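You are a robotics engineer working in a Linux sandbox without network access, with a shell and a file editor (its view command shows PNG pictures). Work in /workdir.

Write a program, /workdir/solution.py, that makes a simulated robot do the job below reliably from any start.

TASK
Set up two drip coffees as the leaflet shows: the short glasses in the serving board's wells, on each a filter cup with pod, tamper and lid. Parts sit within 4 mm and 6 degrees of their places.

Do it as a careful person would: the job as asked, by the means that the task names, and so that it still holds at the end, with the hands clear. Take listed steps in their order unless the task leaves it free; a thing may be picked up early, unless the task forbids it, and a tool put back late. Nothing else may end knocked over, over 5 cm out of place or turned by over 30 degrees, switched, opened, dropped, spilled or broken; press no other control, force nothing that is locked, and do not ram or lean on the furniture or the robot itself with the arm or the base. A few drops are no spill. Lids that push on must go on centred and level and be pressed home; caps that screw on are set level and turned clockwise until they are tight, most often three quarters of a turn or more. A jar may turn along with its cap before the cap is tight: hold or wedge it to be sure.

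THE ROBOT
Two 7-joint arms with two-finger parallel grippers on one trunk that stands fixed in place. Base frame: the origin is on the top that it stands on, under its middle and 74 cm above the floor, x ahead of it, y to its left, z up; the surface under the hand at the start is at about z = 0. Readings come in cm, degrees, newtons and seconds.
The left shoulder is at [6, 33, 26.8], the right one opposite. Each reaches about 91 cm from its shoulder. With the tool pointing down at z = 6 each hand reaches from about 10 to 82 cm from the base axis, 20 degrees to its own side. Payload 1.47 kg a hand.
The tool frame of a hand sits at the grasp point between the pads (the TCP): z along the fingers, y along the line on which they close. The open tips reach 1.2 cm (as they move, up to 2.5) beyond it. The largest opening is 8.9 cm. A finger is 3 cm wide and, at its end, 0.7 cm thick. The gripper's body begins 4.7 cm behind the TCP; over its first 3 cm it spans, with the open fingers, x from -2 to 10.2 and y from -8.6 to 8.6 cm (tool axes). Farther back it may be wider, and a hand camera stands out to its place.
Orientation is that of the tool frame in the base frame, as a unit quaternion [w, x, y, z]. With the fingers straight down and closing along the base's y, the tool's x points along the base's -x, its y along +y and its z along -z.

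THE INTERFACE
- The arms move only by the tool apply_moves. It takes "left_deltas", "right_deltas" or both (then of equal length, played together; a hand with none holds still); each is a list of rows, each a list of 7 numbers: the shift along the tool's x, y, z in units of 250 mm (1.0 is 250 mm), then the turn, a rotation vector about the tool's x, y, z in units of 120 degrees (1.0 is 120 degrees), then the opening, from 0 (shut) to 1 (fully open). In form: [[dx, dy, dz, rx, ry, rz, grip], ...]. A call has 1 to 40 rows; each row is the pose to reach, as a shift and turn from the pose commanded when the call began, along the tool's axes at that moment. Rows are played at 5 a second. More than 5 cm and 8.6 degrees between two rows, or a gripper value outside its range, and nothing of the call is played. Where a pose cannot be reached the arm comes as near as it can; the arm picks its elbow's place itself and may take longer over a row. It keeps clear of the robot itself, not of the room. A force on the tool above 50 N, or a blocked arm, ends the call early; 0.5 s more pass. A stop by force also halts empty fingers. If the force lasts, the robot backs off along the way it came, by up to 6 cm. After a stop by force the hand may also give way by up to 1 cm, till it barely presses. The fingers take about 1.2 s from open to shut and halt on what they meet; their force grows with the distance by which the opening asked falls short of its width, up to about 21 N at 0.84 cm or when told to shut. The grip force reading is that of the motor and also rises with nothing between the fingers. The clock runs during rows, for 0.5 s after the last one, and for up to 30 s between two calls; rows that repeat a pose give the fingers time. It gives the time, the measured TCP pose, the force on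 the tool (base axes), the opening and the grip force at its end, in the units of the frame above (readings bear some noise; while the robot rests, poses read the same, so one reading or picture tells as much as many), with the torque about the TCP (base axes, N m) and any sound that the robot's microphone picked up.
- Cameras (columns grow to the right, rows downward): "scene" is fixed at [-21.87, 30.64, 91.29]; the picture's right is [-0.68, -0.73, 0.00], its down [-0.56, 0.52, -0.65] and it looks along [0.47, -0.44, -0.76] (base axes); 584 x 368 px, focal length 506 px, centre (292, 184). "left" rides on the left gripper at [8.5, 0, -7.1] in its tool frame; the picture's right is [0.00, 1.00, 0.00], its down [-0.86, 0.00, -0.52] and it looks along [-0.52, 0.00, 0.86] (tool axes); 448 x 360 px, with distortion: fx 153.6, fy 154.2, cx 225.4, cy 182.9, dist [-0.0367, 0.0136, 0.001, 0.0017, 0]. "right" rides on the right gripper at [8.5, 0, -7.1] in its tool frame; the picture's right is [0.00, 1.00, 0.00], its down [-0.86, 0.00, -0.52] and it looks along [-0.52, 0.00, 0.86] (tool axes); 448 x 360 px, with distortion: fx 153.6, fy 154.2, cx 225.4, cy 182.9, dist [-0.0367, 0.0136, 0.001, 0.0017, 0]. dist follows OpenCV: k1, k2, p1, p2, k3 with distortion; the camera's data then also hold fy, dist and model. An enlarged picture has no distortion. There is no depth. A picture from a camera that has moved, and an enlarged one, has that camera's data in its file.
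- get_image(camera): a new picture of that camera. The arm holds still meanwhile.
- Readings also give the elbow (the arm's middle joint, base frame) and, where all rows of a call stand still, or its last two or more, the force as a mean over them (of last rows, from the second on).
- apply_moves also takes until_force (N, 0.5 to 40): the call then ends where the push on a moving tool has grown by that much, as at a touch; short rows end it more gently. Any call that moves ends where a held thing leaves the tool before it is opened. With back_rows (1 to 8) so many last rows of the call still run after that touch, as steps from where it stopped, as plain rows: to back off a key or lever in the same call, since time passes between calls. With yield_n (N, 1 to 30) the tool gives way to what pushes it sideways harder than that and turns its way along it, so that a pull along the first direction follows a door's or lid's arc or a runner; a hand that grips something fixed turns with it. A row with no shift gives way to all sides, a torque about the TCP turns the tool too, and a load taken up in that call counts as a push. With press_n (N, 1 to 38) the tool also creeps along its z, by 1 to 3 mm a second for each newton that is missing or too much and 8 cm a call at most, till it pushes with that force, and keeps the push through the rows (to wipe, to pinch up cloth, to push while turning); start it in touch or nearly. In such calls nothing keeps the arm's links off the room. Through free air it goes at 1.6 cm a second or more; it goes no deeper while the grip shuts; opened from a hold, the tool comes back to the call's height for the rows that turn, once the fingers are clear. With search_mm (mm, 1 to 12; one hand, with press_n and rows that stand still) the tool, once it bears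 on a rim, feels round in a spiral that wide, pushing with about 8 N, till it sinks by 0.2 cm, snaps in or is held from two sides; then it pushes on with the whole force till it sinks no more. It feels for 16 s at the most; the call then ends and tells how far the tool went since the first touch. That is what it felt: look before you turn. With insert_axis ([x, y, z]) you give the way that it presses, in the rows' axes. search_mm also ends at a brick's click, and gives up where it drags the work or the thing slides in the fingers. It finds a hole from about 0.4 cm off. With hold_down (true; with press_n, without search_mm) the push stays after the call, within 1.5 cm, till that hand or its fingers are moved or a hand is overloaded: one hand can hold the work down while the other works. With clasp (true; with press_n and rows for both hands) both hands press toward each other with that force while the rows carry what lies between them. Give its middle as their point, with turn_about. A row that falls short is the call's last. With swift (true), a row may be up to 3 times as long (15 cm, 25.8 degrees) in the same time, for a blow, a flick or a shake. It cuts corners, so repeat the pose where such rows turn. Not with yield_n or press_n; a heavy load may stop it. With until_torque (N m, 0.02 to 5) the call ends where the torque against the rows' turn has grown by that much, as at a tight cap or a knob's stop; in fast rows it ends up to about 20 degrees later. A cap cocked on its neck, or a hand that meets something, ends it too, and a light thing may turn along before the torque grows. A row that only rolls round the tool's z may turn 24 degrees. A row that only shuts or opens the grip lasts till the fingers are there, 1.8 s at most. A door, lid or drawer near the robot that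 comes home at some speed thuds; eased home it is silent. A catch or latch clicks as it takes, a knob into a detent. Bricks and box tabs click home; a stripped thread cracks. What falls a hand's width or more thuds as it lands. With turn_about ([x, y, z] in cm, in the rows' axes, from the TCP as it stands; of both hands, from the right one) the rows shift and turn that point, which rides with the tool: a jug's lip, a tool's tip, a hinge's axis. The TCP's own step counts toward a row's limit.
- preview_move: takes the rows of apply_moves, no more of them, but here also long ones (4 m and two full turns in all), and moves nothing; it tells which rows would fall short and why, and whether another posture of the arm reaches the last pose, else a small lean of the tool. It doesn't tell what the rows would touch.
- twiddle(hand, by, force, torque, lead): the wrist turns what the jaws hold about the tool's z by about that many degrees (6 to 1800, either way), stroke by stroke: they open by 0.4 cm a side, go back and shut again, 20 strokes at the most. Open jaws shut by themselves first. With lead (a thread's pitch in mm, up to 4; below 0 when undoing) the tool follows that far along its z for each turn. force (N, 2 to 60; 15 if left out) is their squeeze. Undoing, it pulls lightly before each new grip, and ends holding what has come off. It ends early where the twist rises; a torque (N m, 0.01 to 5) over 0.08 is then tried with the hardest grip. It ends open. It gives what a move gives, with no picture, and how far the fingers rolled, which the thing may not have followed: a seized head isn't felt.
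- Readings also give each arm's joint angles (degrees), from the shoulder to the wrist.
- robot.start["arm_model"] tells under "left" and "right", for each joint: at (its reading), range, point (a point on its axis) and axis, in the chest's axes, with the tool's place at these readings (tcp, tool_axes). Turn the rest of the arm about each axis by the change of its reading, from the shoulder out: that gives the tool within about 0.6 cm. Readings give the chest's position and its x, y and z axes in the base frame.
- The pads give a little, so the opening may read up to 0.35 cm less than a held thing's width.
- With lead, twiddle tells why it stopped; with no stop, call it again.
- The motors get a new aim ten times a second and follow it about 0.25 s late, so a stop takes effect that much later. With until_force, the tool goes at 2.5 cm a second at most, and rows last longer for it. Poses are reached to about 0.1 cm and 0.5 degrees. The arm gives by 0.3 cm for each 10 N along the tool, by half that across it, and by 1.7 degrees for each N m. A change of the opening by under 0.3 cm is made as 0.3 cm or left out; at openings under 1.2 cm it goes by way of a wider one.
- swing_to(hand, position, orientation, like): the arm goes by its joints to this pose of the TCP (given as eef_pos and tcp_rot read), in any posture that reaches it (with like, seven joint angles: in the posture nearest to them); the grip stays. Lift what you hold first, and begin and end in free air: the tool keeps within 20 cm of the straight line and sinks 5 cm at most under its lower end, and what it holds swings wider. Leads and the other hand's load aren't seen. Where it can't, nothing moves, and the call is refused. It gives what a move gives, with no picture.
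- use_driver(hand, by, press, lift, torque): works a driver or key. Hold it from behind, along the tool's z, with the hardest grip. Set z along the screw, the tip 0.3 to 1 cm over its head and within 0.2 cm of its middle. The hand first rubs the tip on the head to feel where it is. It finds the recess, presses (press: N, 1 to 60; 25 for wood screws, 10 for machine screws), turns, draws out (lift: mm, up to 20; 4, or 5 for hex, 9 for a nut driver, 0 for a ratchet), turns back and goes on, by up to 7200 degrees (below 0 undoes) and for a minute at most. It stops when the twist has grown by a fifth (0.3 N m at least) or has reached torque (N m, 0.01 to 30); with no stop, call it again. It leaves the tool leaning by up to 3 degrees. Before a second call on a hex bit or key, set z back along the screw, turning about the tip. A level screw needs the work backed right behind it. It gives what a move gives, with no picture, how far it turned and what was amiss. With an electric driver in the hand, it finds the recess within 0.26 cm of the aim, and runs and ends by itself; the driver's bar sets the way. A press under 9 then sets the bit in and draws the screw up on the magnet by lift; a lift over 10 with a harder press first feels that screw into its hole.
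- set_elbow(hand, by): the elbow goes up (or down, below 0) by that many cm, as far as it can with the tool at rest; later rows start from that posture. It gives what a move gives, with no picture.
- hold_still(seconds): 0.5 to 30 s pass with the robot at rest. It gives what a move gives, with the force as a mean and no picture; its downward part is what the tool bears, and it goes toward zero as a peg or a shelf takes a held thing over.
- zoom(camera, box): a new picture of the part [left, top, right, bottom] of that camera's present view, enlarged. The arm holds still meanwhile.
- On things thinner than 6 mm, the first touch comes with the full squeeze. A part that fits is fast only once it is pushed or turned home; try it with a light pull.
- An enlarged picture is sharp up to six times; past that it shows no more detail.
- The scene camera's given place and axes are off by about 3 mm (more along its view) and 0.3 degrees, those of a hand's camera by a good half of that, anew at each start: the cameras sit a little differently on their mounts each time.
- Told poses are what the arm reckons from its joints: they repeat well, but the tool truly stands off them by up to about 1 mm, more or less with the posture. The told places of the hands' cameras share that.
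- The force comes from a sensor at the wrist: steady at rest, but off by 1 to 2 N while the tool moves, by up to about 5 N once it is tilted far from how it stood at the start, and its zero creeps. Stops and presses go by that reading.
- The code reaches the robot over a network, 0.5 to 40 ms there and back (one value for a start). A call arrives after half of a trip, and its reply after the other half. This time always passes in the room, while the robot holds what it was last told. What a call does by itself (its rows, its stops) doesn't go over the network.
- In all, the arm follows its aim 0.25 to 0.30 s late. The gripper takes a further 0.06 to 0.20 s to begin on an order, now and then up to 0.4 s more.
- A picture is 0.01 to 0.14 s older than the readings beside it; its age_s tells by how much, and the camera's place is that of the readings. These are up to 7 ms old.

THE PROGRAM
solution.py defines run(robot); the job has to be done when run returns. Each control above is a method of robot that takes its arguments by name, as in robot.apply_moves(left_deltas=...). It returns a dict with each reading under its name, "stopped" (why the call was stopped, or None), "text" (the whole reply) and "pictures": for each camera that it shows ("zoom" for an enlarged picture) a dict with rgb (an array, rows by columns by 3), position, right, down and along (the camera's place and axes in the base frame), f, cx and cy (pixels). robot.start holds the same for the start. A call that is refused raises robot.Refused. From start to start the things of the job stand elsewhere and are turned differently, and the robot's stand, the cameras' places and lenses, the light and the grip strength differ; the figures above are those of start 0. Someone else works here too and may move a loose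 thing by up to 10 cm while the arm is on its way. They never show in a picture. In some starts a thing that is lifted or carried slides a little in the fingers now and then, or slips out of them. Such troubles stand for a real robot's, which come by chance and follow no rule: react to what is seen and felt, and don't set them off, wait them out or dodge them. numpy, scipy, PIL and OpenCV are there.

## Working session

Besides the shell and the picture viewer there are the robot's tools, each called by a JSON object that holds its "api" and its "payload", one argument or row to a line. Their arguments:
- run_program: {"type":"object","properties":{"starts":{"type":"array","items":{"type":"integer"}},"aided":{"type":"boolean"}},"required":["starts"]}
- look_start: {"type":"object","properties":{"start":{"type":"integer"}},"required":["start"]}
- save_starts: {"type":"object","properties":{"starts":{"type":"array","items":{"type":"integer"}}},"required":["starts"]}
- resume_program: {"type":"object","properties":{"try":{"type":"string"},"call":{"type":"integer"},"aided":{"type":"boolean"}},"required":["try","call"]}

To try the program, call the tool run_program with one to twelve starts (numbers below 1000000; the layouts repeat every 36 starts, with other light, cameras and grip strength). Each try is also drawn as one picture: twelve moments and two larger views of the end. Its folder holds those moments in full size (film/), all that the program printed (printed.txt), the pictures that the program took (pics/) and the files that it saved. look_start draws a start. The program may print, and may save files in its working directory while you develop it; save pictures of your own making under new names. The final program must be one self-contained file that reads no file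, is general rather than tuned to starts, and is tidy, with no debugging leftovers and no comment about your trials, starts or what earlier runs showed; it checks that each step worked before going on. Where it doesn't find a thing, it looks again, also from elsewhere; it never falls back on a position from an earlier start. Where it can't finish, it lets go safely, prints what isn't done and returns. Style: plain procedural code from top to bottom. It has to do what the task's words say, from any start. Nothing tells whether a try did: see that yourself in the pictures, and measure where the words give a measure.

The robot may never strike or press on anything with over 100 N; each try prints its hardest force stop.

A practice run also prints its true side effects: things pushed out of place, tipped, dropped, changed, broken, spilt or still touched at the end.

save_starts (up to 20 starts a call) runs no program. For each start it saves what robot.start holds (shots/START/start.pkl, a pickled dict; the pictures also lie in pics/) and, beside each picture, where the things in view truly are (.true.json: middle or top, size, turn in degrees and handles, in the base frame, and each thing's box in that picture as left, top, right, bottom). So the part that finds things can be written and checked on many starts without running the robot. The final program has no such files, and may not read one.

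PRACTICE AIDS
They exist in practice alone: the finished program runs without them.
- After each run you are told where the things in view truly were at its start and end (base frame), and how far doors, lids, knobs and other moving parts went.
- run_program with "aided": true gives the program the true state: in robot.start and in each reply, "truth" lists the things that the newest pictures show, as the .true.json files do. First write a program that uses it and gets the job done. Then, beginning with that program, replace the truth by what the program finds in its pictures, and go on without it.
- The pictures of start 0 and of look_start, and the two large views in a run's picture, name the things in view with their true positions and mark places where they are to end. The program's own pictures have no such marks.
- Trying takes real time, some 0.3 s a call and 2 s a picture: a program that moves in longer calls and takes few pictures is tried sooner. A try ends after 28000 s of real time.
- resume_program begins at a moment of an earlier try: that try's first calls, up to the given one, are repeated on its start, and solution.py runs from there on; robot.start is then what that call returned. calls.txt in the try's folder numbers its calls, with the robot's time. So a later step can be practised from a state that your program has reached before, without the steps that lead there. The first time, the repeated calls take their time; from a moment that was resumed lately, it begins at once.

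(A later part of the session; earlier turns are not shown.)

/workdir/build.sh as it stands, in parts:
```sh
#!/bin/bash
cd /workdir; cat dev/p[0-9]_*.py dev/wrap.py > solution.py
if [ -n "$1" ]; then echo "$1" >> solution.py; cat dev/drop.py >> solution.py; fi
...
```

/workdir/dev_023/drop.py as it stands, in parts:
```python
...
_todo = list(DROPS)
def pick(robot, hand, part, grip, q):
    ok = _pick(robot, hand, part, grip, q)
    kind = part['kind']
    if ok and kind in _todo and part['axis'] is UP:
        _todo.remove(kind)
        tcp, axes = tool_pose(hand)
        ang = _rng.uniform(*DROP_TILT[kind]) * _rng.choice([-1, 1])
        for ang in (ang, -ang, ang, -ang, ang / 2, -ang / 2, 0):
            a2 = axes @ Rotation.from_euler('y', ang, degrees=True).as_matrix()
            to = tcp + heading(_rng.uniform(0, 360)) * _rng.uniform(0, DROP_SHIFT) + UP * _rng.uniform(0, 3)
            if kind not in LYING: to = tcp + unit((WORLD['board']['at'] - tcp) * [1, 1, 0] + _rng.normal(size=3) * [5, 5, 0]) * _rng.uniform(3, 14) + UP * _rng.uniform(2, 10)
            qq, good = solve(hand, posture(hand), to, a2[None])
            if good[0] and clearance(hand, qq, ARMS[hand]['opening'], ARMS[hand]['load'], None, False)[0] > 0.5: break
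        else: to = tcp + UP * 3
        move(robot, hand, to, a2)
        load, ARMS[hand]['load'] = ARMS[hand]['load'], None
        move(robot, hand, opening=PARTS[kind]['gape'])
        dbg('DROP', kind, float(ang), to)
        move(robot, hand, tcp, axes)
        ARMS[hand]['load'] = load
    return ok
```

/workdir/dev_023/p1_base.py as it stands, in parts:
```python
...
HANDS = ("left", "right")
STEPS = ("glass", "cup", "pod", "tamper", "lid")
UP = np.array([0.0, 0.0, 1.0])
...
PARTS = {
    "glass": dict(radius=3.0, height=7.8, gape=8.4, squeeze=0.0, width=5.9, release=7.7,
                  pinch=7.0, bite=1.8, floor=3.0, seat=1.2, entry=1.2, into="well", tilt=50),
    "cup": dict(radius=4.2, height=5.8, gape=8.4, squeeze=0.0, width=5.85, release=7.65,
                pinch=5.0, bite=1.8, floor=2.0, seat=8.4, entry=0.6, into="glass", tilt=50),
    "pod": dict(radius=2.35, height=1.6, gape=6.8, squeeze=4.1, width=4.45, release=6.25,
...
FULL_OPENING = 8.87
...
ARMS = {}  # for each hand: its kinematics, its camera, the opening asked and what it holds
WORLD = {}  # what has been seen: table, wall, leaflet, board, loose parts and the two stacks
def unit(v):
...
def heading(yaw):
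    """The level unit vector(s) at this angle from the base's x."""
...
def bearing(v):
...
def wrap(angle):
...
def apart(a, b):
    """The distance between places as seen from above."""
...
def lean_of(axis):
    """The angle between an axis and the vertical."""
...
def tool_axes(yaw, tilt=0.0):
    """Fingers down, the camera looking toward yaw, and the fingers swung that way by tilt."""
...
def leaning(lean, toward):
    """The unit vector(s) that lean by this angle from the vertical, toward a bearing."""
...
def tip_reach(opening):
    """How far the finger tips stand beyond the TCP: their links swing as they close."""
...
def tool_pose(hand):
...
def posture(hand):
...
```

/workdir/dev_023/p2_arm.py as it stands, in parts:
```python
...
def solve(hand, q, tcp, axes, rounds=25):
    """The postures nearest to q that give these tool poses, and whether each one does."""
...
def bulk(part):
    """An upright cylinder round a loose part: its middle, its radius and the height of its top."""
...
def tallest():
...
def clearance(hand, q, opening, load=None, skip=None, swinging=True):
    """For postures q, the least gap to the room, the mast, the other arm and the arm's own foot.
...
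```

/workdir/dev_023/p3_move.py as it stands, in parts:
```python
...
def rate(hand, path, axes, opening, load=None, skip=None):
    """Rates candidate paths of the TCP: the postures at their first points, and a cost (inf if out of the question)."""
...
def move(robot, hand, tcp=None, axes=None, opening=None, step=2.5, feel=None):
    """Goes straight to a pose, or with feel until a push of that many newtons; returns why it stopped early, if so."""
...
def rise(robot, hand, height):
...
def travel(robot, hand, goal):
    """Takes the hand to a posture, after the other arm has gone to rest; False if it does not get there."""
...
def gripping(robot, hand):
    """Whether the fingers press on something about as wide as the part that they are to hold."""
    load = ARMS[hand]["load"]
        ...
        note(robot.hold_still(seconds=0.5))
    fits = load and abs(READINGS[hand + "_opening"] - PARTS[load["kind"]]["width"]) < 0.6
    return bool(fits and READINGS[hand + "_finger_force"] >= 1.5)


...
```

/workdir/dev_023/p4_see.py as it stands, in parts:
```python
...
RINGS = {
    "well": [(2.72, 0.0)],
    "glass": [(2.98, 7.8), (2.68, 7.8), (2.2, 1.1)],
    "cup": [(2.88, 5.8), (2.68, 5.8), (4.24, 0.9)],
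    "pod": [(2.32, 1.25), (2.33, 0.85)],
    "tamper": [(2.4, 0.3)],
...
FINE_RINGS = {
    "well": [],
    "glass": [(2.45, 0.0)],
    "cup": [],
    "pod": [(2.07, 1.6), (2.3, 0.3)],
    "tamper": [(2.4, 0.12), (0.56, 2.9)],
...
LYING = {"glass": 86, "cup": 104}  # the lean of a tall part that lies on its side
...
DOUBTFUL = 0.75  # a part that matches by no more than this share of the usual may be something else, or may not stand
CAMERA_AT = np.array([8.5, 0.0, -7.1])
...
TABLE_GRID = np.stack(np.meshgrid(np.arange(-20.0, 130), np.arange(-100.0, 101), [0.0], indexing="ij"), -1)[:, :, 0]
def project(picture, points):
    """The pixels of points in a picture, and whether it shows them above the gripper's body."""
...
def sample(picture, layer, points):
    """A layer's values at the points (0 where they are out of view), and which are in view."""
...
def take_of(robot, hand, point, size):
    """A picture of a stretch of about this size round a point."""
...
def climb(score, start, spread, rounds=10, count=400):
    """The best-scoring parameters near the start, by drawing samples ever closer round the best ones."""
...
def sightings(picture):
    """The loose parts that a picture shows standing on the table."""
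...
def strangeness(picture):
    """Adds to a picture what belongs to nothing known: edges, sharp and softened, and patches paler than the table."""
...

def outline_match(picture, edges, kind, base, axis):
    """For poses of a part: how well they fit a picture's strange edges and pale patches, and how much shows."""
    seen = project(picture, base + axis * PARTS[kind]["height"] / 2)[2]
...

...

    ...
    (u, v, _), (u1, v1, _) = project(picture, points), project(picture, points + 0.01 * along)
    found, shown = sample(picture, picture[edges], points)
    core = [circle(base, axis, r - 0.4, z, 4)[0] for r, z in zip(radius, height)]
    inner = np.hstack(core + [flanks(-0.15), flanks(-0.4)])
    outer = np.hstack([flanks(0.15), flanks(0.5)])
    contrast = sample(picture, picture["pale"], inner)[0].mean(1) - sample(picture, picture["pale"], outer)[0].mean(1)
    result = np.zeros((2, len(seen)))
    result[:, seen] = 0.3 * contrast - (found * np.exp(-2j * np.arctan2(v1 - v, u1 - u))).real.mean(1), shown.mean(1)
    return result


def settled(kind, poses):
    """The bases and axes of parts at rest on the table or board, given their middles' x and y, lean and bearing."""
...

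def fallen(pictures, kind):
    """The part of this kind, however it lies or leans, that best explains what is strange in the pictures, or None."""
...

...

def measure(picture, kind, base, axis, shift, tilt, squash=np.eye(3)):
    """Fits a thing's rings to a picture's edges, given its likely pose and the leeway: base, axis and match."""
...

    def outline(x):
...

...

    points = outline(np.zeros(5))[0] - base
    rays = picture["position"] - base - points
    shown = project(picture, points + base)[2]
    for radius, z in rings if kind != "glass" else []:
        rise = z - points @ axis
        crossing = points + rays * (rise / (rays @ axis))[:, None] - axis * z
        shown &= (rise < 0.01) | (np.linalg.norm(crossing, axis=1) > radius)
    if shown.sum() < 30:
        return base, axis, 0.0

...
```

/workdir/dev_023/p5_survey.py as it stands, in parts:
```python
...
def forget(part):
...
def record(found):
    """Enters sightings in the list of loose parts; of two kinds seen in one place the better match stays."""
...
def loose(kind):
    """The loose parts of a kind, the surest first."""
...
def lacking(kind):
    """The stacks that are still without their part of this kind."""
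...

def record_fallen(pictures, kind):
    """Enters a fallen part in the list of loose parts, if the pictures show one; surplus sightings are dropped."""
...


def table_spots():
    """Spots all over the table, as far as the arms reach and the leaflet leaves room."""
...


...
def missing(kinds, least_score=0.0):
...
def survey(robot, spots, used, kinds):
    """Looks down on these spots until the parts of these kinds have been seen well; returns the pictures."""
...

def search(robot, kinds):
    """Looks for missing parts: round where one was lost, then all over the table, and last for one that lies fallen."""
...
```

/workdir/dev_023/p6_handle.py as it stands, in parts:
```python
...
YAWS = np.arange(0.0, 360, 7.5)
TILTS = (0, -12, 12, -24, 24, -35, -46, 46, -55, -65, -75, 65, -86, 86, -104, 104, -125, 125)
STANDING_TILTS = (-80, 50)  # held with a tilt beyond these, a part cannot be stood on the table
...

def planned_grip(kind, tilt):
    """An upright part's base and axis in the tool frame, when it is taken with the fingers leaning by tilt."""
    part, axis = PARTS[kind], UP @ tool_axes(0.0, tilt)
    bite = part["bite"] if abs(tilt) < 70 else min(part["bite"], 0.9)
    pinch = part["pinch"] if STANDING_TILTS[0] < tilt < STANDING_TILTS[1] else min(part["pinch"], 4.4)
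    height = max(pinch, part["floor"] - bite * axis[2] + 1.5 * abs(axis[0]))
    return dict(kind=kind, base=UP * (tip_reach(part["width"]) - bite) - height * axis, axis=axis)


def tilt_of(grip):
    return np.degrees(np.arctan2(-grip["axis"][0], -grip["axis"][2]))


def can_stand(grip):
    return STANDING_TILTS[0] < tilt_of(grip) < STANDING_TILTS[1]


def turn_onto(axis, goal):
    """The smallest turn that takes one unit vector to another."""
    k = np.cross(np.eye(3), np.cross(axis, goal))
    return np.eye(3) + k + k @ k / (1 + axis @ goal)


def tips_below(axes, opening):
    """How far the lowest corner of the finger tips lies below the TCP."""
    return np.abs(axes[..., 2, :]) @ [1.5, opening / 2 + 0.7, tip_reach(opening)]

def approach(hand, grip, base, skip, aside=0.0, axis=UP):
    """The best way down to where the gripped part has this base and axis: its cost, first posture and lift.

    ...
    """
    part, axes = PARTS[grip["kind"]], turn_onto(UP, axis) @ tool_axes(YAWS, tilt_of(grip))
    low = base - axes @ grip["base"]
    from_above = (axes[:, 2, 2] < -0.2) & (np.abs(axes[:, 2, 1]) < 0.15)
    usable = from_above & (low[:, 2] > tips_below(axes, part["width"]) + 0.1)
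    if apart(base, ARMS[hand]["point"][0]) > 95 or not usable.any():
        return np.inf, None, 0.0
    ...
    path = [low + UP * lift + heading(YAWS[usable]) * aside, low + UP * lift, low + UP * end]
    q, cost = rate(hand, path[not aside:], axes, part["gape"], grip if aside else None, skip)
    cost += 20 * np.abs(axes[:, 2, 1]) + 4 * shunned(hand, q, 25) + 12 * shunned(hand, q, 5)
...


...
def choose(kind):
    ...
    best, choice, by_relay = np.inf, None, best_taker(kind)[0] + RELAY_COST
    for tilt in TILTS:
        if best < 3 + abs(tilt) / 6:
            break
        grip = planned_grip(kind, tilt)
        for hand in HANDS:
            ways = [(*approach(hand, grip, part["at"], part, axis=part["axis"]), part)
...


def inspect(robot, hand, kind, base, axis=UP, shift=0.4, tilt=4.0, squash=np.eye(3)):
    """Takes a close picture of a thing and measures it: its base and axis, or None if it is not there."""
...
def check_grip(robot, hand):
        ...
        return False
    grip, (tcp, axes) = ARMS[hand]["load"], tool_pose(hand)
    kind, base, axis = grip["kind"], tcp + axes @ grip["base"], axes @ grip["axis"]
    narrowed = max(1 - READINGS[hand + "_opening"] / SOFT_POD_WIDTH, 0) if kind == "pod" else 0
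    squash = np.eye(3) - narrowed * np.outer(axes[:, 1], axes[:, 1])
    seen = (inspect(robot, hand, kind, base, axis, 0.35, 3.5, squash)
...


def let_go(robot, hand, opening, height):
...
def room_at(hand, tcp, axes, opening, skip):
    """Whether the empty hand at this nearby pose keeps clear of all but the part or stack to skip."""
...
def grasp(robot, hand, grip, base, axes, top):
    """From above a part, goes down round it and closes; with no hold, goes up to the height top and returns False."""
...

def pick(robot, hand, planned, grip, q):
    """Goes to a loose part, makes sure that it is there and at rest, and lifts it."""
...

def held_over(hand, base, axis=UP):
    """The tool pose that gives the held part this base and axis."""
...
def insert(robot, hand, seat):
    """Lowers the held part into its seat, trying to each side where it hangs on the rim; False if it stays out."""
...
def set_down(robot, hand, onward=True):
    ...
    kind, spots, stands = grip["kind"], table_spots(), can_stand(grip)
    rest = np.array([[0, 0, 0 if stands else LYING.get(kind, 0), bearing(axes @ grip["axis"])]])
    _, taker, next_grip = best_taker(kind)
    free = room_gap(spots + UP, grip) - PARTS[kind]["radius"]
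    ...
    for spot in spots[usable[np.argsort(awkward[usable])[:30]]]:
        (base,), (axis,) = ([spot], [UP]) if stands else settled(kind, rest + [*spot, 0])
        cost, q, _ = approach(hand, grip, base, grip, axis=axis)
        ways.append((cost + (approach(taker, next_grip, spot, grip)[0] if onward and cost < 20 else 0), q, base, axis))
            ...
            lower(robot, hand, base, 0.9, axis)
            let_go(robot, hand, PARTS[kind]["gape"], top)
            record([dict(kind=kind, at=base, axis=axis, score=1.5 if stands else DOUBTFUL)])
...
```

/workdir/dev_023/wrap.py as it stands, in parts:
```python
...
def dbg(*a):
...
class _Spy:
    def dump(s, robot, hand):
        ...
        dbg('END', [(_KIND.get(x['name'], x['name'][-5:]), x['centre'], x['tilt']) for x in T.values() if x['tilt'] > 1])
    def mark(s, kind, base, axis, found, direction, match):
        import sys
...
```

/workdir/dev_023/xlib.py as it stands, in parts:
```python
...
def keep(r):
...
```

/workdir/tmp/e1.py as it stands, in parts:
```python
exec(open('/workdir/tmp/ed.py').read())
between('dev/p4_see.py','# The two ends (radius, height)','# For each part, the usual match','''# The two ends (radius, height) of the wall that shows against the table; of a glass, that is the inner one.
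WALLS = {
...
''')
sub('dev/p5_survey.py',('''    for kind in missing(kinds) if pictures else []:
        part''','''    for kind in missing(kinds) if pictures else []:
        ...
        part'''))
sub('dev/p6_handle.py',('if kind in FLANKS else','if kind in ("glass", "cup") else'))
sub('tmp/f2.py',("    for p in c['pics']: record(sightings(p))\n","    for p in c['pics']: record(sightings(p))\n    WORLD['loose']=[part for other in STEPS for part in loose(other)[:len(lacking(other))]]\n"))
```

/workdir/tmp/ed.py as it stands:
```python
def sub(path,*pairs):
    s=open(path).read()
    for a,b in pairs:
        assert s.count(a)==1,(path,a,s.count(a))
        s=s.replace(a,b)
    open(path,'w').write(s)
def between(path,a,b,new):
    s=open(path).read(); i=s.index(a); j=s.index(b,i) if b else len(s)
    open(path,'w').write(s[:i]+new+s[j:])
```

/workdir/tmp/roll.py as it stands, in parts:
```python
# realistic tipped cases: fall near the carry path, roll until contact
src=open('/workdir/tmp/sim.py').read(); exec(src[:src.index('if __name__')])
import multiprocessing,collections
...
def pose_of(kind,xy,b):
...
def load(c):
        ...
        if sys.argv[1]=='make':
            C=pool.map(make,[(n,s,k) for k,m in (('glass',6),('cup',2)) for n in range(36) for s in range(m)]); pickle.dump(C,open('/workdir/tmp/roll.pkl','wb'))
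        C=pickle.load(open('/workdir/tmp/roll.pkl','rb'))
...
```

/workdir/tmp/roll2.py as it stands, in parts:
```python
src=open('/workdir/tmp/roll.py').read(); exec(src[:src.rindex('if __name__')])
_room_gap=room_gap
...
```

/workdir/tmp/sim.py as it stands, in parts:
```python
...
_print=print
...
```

```bash
cd /workdir; python3 - <<'E'
import sys; sys.path.insert(0,'tmp')
from ed import sub,between
H='dev/p6_handle.py'
between(H,'def planned_grip','def can_stand','''def planned_grip(kind, tilt):
    """An upright part's base and axis in the tool frame, when it is taken with the fingers leaning by tilt."""
    part, axis = PARTS[kind], UP @ tool_axes(0.0, tilt)
    bite = part["bite"] if abs(tilt) < 70 else min(part["bite"], 0.9)
    pinch, gape = part["pinch"], part["gape"]
    if not STANDING_TILTS[0] < tilt < STANDING_TILTS[1]:
        pinch, gape = min(pinch, 4.4), min(gape, 7.3)
    height = max(pinch, part["floor"] - bite * axis[2] + 1.5 * abs(axis[0]))
    base = UP * (tip_reach(part["width"]) - bite) - height * axis
    return dict(kind=kind, base=base, axis=axis, width=part["width"], gape=gape)


def all_grips(kind):
    """The ways to hold a part, the plainest first; a tall one that lies on its side can also be held by its ends."""
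    grips, length = [planned_grip(kind, tilt) for tilt in TILTS], PARTS[kind]["height"]
    for axis in heading(np.array([90.0, -90.0])) if kind in LYING else []:
        base = UP * (tip_reach(length) + 0.6) - axis * length / 2
        grips.append(dict(kind=kind, base=base, axis=axis, width=length, gape=min(length + 1.8, FULL_OPENING)))
    return grips


def tilt_of(grip):
    return np.copysign(lean_of(-grip["axis"]), -grip["axis"][0])


''')
sub(H,
('''    part, axes = PARTS[grip["kind"]], turn_onto(UP, axis) @ tool_axes(YAWS, tilt_of(grip))
    low = base - axes @ grip["base"]
    from_above = (axes[:, 2, 2] < -0.2) & (np.abs(axes[:, 2, 1]) < 0.15)
    usable = from_above & (low[:, 2] > tips_below(axes, part["width"]) + 0.1)
''','''    part, axes = PARTS[grip["kind"]], turn_onto(UP, axis) @ tool_axes(YAWS) @ turn_onto(grip["axis"], -UP)
    low = base - axes @ grip["base"]
    from_above = (axes[:, 2, 2] < -0.2) & (np.abs(axes[:, 2, 1]) < (0.15 if can_stand(grip) else 0.4))
    usable = from_above & (low[:, 2] > tips_below(axes, grip["width"]) + 0.1 + np.abs(axes[:, 2, 1]))
'''),
('axes, part["gape"], grip if aside','axes, grip["gape"], grip if aside'),
('''    for tilt in TILTS:
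        if best < 3 + abs(tilt) / 6:
            break
        grip = planned_grip(kind, tilt)
''','''    for grip in all_grips(kind):
        if best < 3 + abs(tilt_of(grip)) / 6:
            break
'''),
('''    grip, (tcp, axes) = ARMS[hand]["load"], tool_pose(hand)
    kind, base, axis = grip["kind"], tcp''','''    grip, (tcp, axes) = ARMS[hand]["load"], tool_pose(hand)
    if not can_stand(grip):  # it is only to be laid down again, which goes by feel
        return True
    kind, base, axis = grip["kind"], tcp'''),
('let_go(robot, hand, PARTS[kind]["gape"], top)','let_go(robot, hand, grip["gape"], top)'),
)
between(H,'def pick(','def held_over','''def pick(robot, hand, part, grip, q):
    """Goes to a loose part, makes sure that it is there and at rest, and lifts it."""
    kind, gape = part["kind"], grip["gape"]
    if ARMS[hand]["opening"] != gape:
        move(robot, hand, opening=gape)
    if not travel(robot, hand, q):
        return False
    WORLD["lost"], (tcp, axes) = part["at"], tool_pose(hand)
    if part["axis"] is UP:
        forget(part)
        record(sightings(take_of(robot, hand, bulk(part)[0], 19)))
        part = next((p for p in loose(kind) if apart(p["at"], part["at"]) < 1.5), None)
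    if not part or not room_at(hand, part["at"] - axes @ grip["base"], axes, gape, part):
        return False
    hover = tallest() + 1 + tips_below(axes, gape)
    move(robot, hand, (part["at"] - axes @ grip["base"]) * [1, 1, 0] + UP * hover, axes, step=1.5)
    forget(part)
    seen = inspect(robot, hand, kind, part["at"], part["axis"], tilt=2.0)
    if not seen or apart(seen[0], part["at"]) > 0.8:
        rise(robot, hand, tcp[2])
        return False
    if not grasp(robot, hand, grip, seen[0] * [1, 1, 0] + part["at"] * UP, axes, tcp[2]):
        return False
    rise(robot, hand, tcp[2])
    for surplus in loose(kind)[len(lacking(kind)) - 1:]:
        forget(surplus)
    return True


''')
sub('dev/p3_move.py',('PARTS[load["kind"]]["width"]','load["width"]'))
E
cat > tmp/bear.py <<'E'
src=open('/workdir/tmp/roll.py').read(); exec(src[:src.rindex('if __name__')])
C=pickle.load(open('/workdir/tmp/roll.pkl','rb')); load(C[0]); WORLD.update(wall=None,leaflet=None,board=None)
for kind in LYING:
  for R in (37,46,55):
    for b in range(0,181,30):
        spot=ARMS['left']['point'][0]+heading(-20.)*R; base,axis=pose_of(kind,spot,b-20.); part=dict(kind=kind,at=base,axis=axis); WORLD['loose']=[part]
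        _print(kind,R,b,{t:round(float(c),1) for t in (24,46,-55,-65,-75) if np.isfinite(c:=approach('left',planned_grip(kind,t),base,part,axis=axis)[0])})
E
python3 tmp/bear.py; time python3 tmp/roll.py test
```

```text
glass 37 0 {24: 7.6, -55: 6.6, -65: 6.4, -75: 7.3}
glass 37 30 {24: 7.8, 46: 9.0, -55: 7.3, -65: 7.0, -75: 7.7}
glass 37 60 {24: 8.2, 46: 8.4, -55: 8.0, -65: 7.6, -75: 8.1}
glass 37 90 {24: 9.1, 46: 8.6, -55: 8.8, -65: 8.3, -75: 8.5}
glass 37 120 {24: 11.1, 46: 9.8, -55: 10.1, -65: 9.2, -75: 8.9}
glass 37 150 {46: 16.2, -55: 11.4, -65: 11.0, -75: 8.8}
glass 37 180 {-65: 11.3}
glass 46 0 {-55: 6.6, -65: 6.4, -75: 7.3}
glass 46 30 {24: 7.7, 46: 8.4, -55: 7.2, -65: 6.9, -75: 7.6}
glass 46 60 {24: 6.8, 46: 7.8, -55: 7.9, -65: 7.5, -75: 8.0}
glass 46 90 {24: 7.7, 46: 7.8, -55: 8.6, -65: 8.0, -75: 8.4}
glass 46 120 {24: 9.5, 46: 8.9, -55: 9.5, -65: 8.7, -75: 8.6}
glass 46 150 {24: 8.1, 46: 11.2, -55: 11.3, -65: 9.2, -75: 8.5}
glass 46 180 {46: 5.9, -55: 10.3}
glass 55 0 {-55: 8.1, -65: 6.4, -75: 7.2}
glass 55 30 {-55: 7.1, -65: 6.9, -75: 7.6}
glass 55 60 {46: 6.9, -55: 7.8, -65: 7.4, -75: 7.9}
glass 55 90 {24: 6.4, 46: 7.5, -55: 8.3, -65: 7.8, -75: 8.2}
glass 55 120 {24: 7.9, 46: 8.2, -55: 8.9, -65: 8.2, -75: 8.4}
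glass 55 150 {24: 10.4, 46: 9.3, -55: 10.2, -65: 8.5, -75: 8.4}
glass 55 180 {46: 5.1, -55: 11.2, -65: 12.7}
cup 37 0 {-75: 7.2}
cup 37 30 {46: 9.4, -75: 7.9}
cup 37 60 {46: 9.5, -75: 8.6}
cup 37 90 {46: 10.0, -75: 9.4}
cup 37 120 {46: 11.6, -75: 10.6}
cup 37 150 {46: 20.9, -75: 11.8}
cup 37 180 {}
cup 46 0 {-75: 7.2}
cup 46 30 {46: 8.4, -75: 7.9}
cup 46 60 {46: 8.2, -75: 8.5}
cup 46 90 {46: 8.9, -75: 9.2}
cup 46 120 {46: 10.1, -75: 10.0}
cup 46 150 {46: 9.7, -75: 11.5}
cup 46 180 {-75: 12.9}
cup 55 0 {-75: 7.2}
cup 55 30 {-75: 7.8}
cup 55 60 {46: 7.2, -75: 8.4}
cup 55 90 {46: 8.0, -75: 8.9}
cup 55 120 {46: 9.1, -75: 9.4}
cup 55 150 {46: 11.2, -75: 10.5}
cup 55 180 {-75: 10.5}
off table 2
glass Counter({-90: 64, -75: 46, 46: 34, 24: 29, 86: 11, -86: 9, 'inf': 6, -65: 5, 65: 2, -104: 2, 104: 2, -125: 2, 125: 1, -55: 1})
cup Counter({46: 22, -90: 16, 104: 10, -75: 8, 125: 5, 'inf': 4, 65: 2, 86: 2, -125: 2, -104: 1})
real	2m7.399s
user	4m10.186s
sys	0m0.438s
```

```bash
cd /workdir; python3 - <<'E'
import sys; sys.path.insert(0,'tmp')
from ed import sub,between
H='dev/p6_handle.py'; S='dev/p4_see.py'; V='dev/p5_survey.py'
sub(H,('''    rest = np.array([[0, 0, 0 if stands else LYING.get(kind, 0), bearing(axes @ grip["axis"])]])
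''',''),
('''        (base,), (axis,) = ([spot], [UP]) if stands else settled(kind, rest + [*spot, 0])
''','''        lying = [*spot[:2], LYING.get(kind, 0), bearing(spot - ARMS[hand]["point"][0]) + 50]
        (base,), (axis,) = ([spot], [UP]) if stands else settled(kind, np.array([lying]))
'''),
('''    grip, (tcp, axes) = ARMS[hand]["load"], tool_pose(hand)
    kind, spots, stands''','''    grip, tcp = ARMS[hand]["load"], tool_pose(hand)[0]
    kind, spots, stands'''))
sub(S,('''    "cup": [],
''','''    "cup": [(2.4, 0.0), (4.22, 0.6)],
'''),
('''    points = outline(np.zeros(5))[0] - base
    rays = picture["position"] - base - points
    shown = project(picture, points + base)[2]
    for radius, z in rings if kind != "glass" else []:
        rise = z - points @ axis
        crossing = points + rays * (rise / (rays @ axis))[:, None] - axis * z
        shown &= (rise < 0.01) | (np.linalg.norm(crossing, axis=1) > radius)
''','''    points = outline(np.zeros(5))[0]
    shown = project(picture, points)[2] & in_sight(kind, base, axis, points, picture["position"])
'''),
('''def outline_match(''','''def in_sight(kind, base, axis, points, eye):
    """Which of a part's points are not hidden from the eye by the discs that its own rings span."""
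    rays, points, axis = eye - points, points - base[..., None, :], axis[..., None, :]
    height, slope = (points * axis).sum(-1), (rays * axis).sum(-1)
    clear = np.ones(height.shape, bool)
    for radius, z in RINGS[kind] + FINE_RINGS[kind] if kind != "glass" else []:
        way = (z - height) / slope
        clear &= (way < 0.001) | (np.linalg.norm(points + rays * way[..., None] - axis * z, axis=-1) > radius)
    return clear


def outline_match('''),
('''    found, shown = sample(picture, picture[edges], points)
''','''    found, shown = sample(picture, picture[edges], points)
    clear = in_sight(kind, base, axis, points, picture["position"])
    fit = -((found * np.exp(-2j * np.arctan2(v1 - v, u1 - u))).real * clear).mean(1) / (0.7 * clear.mean(1) + 0.3)
'''),
('''0.3 * contrast - (found * np.exp(-2j * np.arctan2(v1 - v, u1 - u))).real.mean(1), shown.mean(1)''','''fit + 0.3 * contrast, shown.mean(1)'''))
between(S,'def fallen(','def measure(','''def oddness(pictures, spots):
    """How much that is strange the pictures show at these spots."""
    odd = [cv2.GaussianBlur(np.abs(p["soft"]) + np.maximum(p["pale"], 0), (0, 0), 1.5 * p["f"] / p["position"][2])
           for p in pictures]
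    busy, shown = sum(np.array(sample(picture, layer, spots)) for picture, layer in zip(pictures, odd))
    return busy / (shown + 0.5)


def fallen(pictures, kind, near):
    """The part of this kind, however it lies or leans, that explains what is strange near a spot; else None."""

    def score(poses, edges):
        rests = settled(kind, poses)
        match, shown = sum(outline_match(picture, edges, kind, *rests) for picture in pictures)
        propped = np.abs(poses[:, 2] - LYING.get(kind, 0))
        return match / (shown + 0.3) * (1 - 0.02 * np.minimum(propped, 10))

    spots = near + np.stack(np.meshgrid(np.arange(-6, 6, 0.6), np.arange(-6, 6, 0.6), [0.0]), -1).reshape(-1, 3)
    spots = spots[np.argsort(-oddness(pictures, spots))[:200], :2]
    leans = (0, 1), (18, 6), (36, 10), (68, 20), (LYING.get(kind, 52), 30)
    poses = np.array([(*spot, lean, 360 * k / count) for spot in spots for lean, count in leans for k in range(count)])
    rough, fits = np.concatenate([score(batch, "soft") for batch in np.array_split(poses, 10)]), []
    for _ in range(8):
        pose = poses[rough.argmax()]
        rough[(apart(poses[:, :2], pose[:2]) < 2) & (leaning(*poses[:, 2:].T) @ leaning(*pose[2:]) > 0.9)] = -1
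        for edges, spread in (("soft", (0.4, 0.4, 4, 10)), ("sharp", (0.2, 0.2, 2, 4))):
            pose, value = climb(lambda tries: score(tries, edges), pose, spread, 6, 120)
        fits.append((value, pose))
    dbg('FALLEN', kind, len(pictures), *[x for f in sorted(fits, key=lambda f: -f[0])[:4] for x in (float(f[0]), f[1].round(1))])
    value, pose = max(fits, key=lambda fit: fit[0])
    (base,), (axis,) = settled(kind, pose[None])
    return dict(kind=kind, at=base, axis=axis, score=DOUBTFUL) if value > 0.27 else None


''')
between(V,'def record_fallen','def table_spots','')
between(V,'def search(',None,'''def look_closer(robot, spot):
    """Close pictures of a spot from up to three sides, by the hand that gets round it best."""
    axes = tool_axes(*(a.ravel() for a in np.meshgrid(np.arange(0.0, 360, 15), (0, 20, -40, 45))))
    tcp, pictures = spot - 22 * axes[:, :, 2], []
    hand, q, cost = max(((hand, *rate(hand, [tcp], axes, FULL_OPENING)) for hand in HANDS),
                        key=lambda poses: np.isfinite(poses[2]).sum())
    eyes = tcp + axes @ CAMERA_AT
    cost += apart(eyes, spot) / 10
    while len(pictures) < 3 and np.isfinite(cost.min()):
        best = cost.argmin()
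        if travel(robot, hand, q[best]):
            pictures.append(take_of(robot, hand, spot, 24))
        cost[apart(eyes, eyes[best]) < 12] = np.inf
    return pictures


def find_fallen(robot, pictures, kind):
    """Takes a closer look at the oddest spots in these pictures, until one turns out to be a part of this kind."""
    doubtful = [part for part in loose(kind) if part["score"] <= DOUBTFUL]
    WORLD["loose"] = [part for other in STEPS for part in loose(other)[:len(lacking(other))]
                      if other != kind or part["score"] > DOUBTFUL]
    spots = TABLE_GRID.reshape(-1, 3) + UP * 2
    odd = oddness([strangeness(picture) for picture in pictures], spots) / (1 + apart(spots, WORLD["lost"]) / 50)
    for _ in range(4):
        spot = spots[odd.argmax()]
        dbg('ODD', spot, float(odd.max()))
        odd[apart(spots, spot) < 7] = 0
        close = [strangeness(picture) for picture in look_closer(robot, spot)]
        found = close and fallen(close, kind, spot)
        if found:
            break
    WORLD["loose"] += [found] if found else doubtful


def search(robot, kinds):
    """Looks for missing parts: round where one was lost, then all over the table, and last for one that lies fallen."""
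    spots, used, known = table_spots(), [], list(WORLD["loose"])
    near = spots if WORLD["lost"] is None else spots[apart(spots, WORLD["lost"]) < 15]
    pictures = [picture for area in (near, near, spots) for picture in survey(robot, area, used, kinds)]
    if WORLD["lost"] is not None and pictures and missing(kinds, DOUBTFUL):
        for part in known:
            forget(part)
        SPY.keep(pictures, kinds[0])
        find_fallen(robot, pictures, kinds[0])
''')
sub('dev/wrap.py',('''    def mark(s, kind''','''    def keep(s, pictures, kind):
        import pickle
        W = dict(WORLD, loose=[dict(p, up=p['axis'] is UP) for p in WORLD['loose']])
        pickle.dump(dict(WORLD=W, kind=kind, first=s.pic - len(pictures) + 1, last=s.pic, feet={h: ARMS[h]['point'] for h in HANDS}), open(f'keep{s.pic:03d}.pkl', 'wb'))
    def mark(s, kind'''))
E
cat > dev/drop.py <<'E'

# ---- dev harness: lets a part fall on purpose, to try the recovery
_pick = pick
_rng = np.random.default_rng()
_todo = list(DROPS)
def pick(robot, hand, part, grip, q):
    ok = _pick(robot, hand, part, grip, q)
    kind = part['kind']
    if ok and kind in _todo and part['axis'] is UP:
        _todo.remove(kind)
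        tcp, axes = tool_pose(hand)
        ang = _rng.uniform(*DROP_TILT[kind]) * _rng.choice([-1, 1])
        for ang in (ang, -ang, ang, -ang, ang / 2, -ang / 2, 0):
            a2 = Rotation.from_euler('z', _rng.uniform(-60, 60), degrees=True).as_matrix() @ axes @ Rotation.from_euler('y', ang, degrees=True).as_matrix()
            to = tcp + heading(_rng.uniform(0, 360)) * _rng.uniform(0, DROP_SHIFT) + UP * _rng.uniform(0, 3)
            if kind not in LYING or _rng.random() < 0.4: to = tcp + unit((WORLD['board']['at'] - tcp) * [1, 1, 0] + _rng.normal(size=3) * [5, 5, 0]) * _rng.uniform(3, 10) + UP * _rng.uniform(2, 7)
            qq, good = solve(hand, posture(hand), to, a2[None])
            if good[0] and clearance(hand, qq, ARMS[hand]['opening'], ARMS[hand]['load'], None, False)[0] > 0.5: break
        else: to, a2 = tcp + UP * 3, axes
        move(robot, hand, to, a2)
        load, ARMS[hand]['load'] = ARMS[hand]['load'], None
        move(robot, hand, opening=PARTS[kind]['gape'])
        dbg('DROP', kind, float(ang), to)
        move(robot, hand, tcp, axes)
        ARMS[hand]['load'] = load
    return ok
if 'UPTO' in globals():
    _do_step = do_step
    def do_step(robot, kind):
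        return _do_step(robot, kind) and kind != UPTO
E
./build.sh "UPTO='cup'; DROPS=['glass','glass','cup','cup']; DROP_SHIFT=6; DROP_TILT=dict(glass=(15,45),cup=(35,65),pod=(0,45),tamper=(0,45),lid=(0,45))"; cat tmp/ringfit.py | head -40
```

```text
import os
os.environ['OMP_NUM_THREADS']=os.environ['OPENBLAS_NUM_THREADS']='1'
exec(open('/workdir/tmp/off.py').read())
import collections, multiprocessing
cv2.setNumThreads(1)
np.set_printoptions(precision=3,suppress=True,linewidth=200)
SEAT=dict(well=2.4,glass=1.2,cup=8.4,pod=9.2,tamper=10.8,lid=13.5)
def gather(kind,runs):
    out=[]
    for d in runs:
        P=json.load(open(d+'/pics.json')); errs=collections.defaultdict(list); mine=[]
        files=sorted(glob.glob(f'{d}/pics/*_zoom.png'),key=lambda f:int(os.path.basename(f).split('_')[0]))
        for p,fn in zip(P,files):
            f=p.get('fit')
            if not f or f['match']<0.3 or f['kind']=='well': continue
            k=f['kind']; at=np.array(f['found'])
            c=[t for t in p['truth'] if KIND.get(t['name'])==k]
            if not c: continue
            t=min(c,key=lambda t:np.linalg.norm(np.array(t['centre'][:2])-at[:2]))
            if t['tilt']>1: continue
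            ctx='held' if p['load']==k and 'check_grip' in p['by'] else 'stack' if 'set_in' in p['by'] else 'table'
            true=np.array([*t['centre'][:2],SEAT[k] if ctx=='stack' else 0 if ctx=='table' else t['centre'][2]-PARTS[k]['height']/2])
            w,x,y,zz=p['rot']; A=Rotation.from_quat([x,y,zz,w]).as_matrix(); yy=A[:2,1]/np.linalg.norm(A[:2,1]); F=np.array([[-yy[1],yy[0],0],[*yy,0],[0,0,1]])
            if np.linalg.norm(at-true)>0.9: continue
            if ctx=='stack' and k in('glass','cup'): errs[p['hand']].append(F@(at-true)+UP*dict(glass=0.1,cup=0)[k])
            if k==kind: mine.append((p,fn,ctx,true,F,A))
        for p,fn,ctx,true,F,A in mine:
            if len(errs[p['hand']])>=4: out.append(dict(p=p,pic=loadpic(fn[:-4]),ctx=ctx,true=true,F=F,A=A,mean=np.mean(errs[p['hand']],0),run=d))
    return out
def one(a):
    i,kind,rings,fine=a; RINGS[kind],FINE_RINGS[kind]=rings,fine; s=S[i]; f=s['p']['fit']
    sh,ti=dict(held=(0.35,3.5),stack=(0.4,4.0),table=(0.4,2.0))[s['ctx']]; ti*=float(os.environ.get('T',1))
    n=max(1-s['p']['opening']/SOFT_POD_WIDTH,0) if kind=='pod' and s['ctx']=='held' else 0
    b,ax,m=measure(s['pic'],kind,np.array(f['base']),np.array(f['axis']),sh,ti,np.eye(3)-n*np.outer(s['A'][:,1],s['A'][:,1]))
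    return [*(s['F']@(b-s['true'])-s['mean']),*(np.degrees(s['F']@ax)[:2]),m]
if __name__=='__main__':
    kind=sys.argv[1]; S=gather(kind,sorted(glob.glob('runs/018*')+glob.glob('runs/013*')))
    with multiprocessing.Pool(2) as pool:
        for rings,fine in [(RINGS[kind],FINE_RINGS[kind])]+eval(sys.argv[2]):
            E=np.array(pool.map(one,[(i,kind,rings,fine) for i in range(len(S))])); print(rings,fine)
```

```bash
cd /workdir; sed -i "s#glob.glob('runs/018\*')+glob.glob('runs/013\*')#glob.glob('runs/023*')#" tmp/ringfit.py; time python3 tmp/ringfit.py cup "[(RINGS['cup'],f) for f in ([],[(2.4,0)],[(2.4,0),(4.22,.6),(2.87,4.8)])]"
```

```text
[(2.88, 5.8), (2.68, 5.8), (4.24, 0.9)] [(2.4, 0.0), (4.22, 0.6)]
    held 40 mean [-0.017 -0.007 -0.096  0.39   0.084  0.622] sd [0.047 0.039 0.043 0.369 0.213 0.05 ] maxxy 0.13 minmatch 0.54
    stack 67 mean [-0.013  0.002 -0.03   0.041 -0.192  0.738] sd [0.038 0.039 0.062 1.011 0.801 0.049] maxxy 0.11 minmatch 0.63
    table 22 mean [-0.03   0.013 -0.061  0.683  0.019  0.784] sd [0.044 0.047 0.041 0.189 0.111 0.03 ] maxxy 0.11 minmatch 0.74
[(2.88, 5.8), (2.68, 5.8), (4.24, 0.9)] []
    held 40 mean [ 0.013 -0.005 -0.087  0.229  0.069  0.629] sd [0.049 0.038 0.041 0.375 0.204 0.046] maxxy 0.13 minmatch 0.56
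    stack 67 mean [-0.013  0.002 -0.03   0.041 -0.192  0.738] sd [0.038 0.039 0.062 1.011 0.801 0.049] maxxy 0.11 minmatch 0.63
    table 22 mean [-0.003  0.013 -0.053  0.479  0.02   0.792] sd [0.038 0.047 0.041 0.128 0.098 0.034] maxxy 0.1 minmatch 0.74
[(2.88, 5.8), (2.68, 5.8), (4.24, 0.9)] [(2.4, 0)]
    held 40 mean [ 0.013 -0.005 -0.087  0.229  0.069  0.629] sd [0.049 0.038 0.041 0.375 0.204 0.046] maxxy 0.13 minmatch 0.56
    stack 67 mean [-0.013  0.002 -0.03   0.041 -0.192  0.738] sd [0.038 0.039 0.062 1.011 0.801 0.049] maxxy 0.11 minmatch 0.63
    table 22 mean [-0.003  0.013 -0.053  0.479  0.02   0.792] sd [0.038 0.047 0.041 0.128 0.098 0.034] maxxy 0.1 minmatch 0.74
[(2.88, 5.8), (2.68, 5.8), (4.24, 0.9)] [(2.4, 0), (4.22, 0.6), (2.87, 4.8)]
    held 40 mean [-0.014 -0.005 -0.095  0.432  0.054  0.613] sd [0.048 0.037 0.044 0.4   0.195 0.049] maxxy 0.13 minmatch 0.54
    stack 67 mean [-0.013  0.002 -0.03   0.043 -0.192  0.738] sd [0.038 0.039 0.062 1.01  0.801 0.049] maxxy 0.11 minmatch 0.63
    table 22 mean [-0.025  0.014 -0.058  0.679  0.008  0.772] sd [0.04  0.045 0.038 0.179 0.093 0.028] maxxy 0.11 minmatch 0.73
real	0m36.751s
user	1m4.754s
sys	0m3.663s
```

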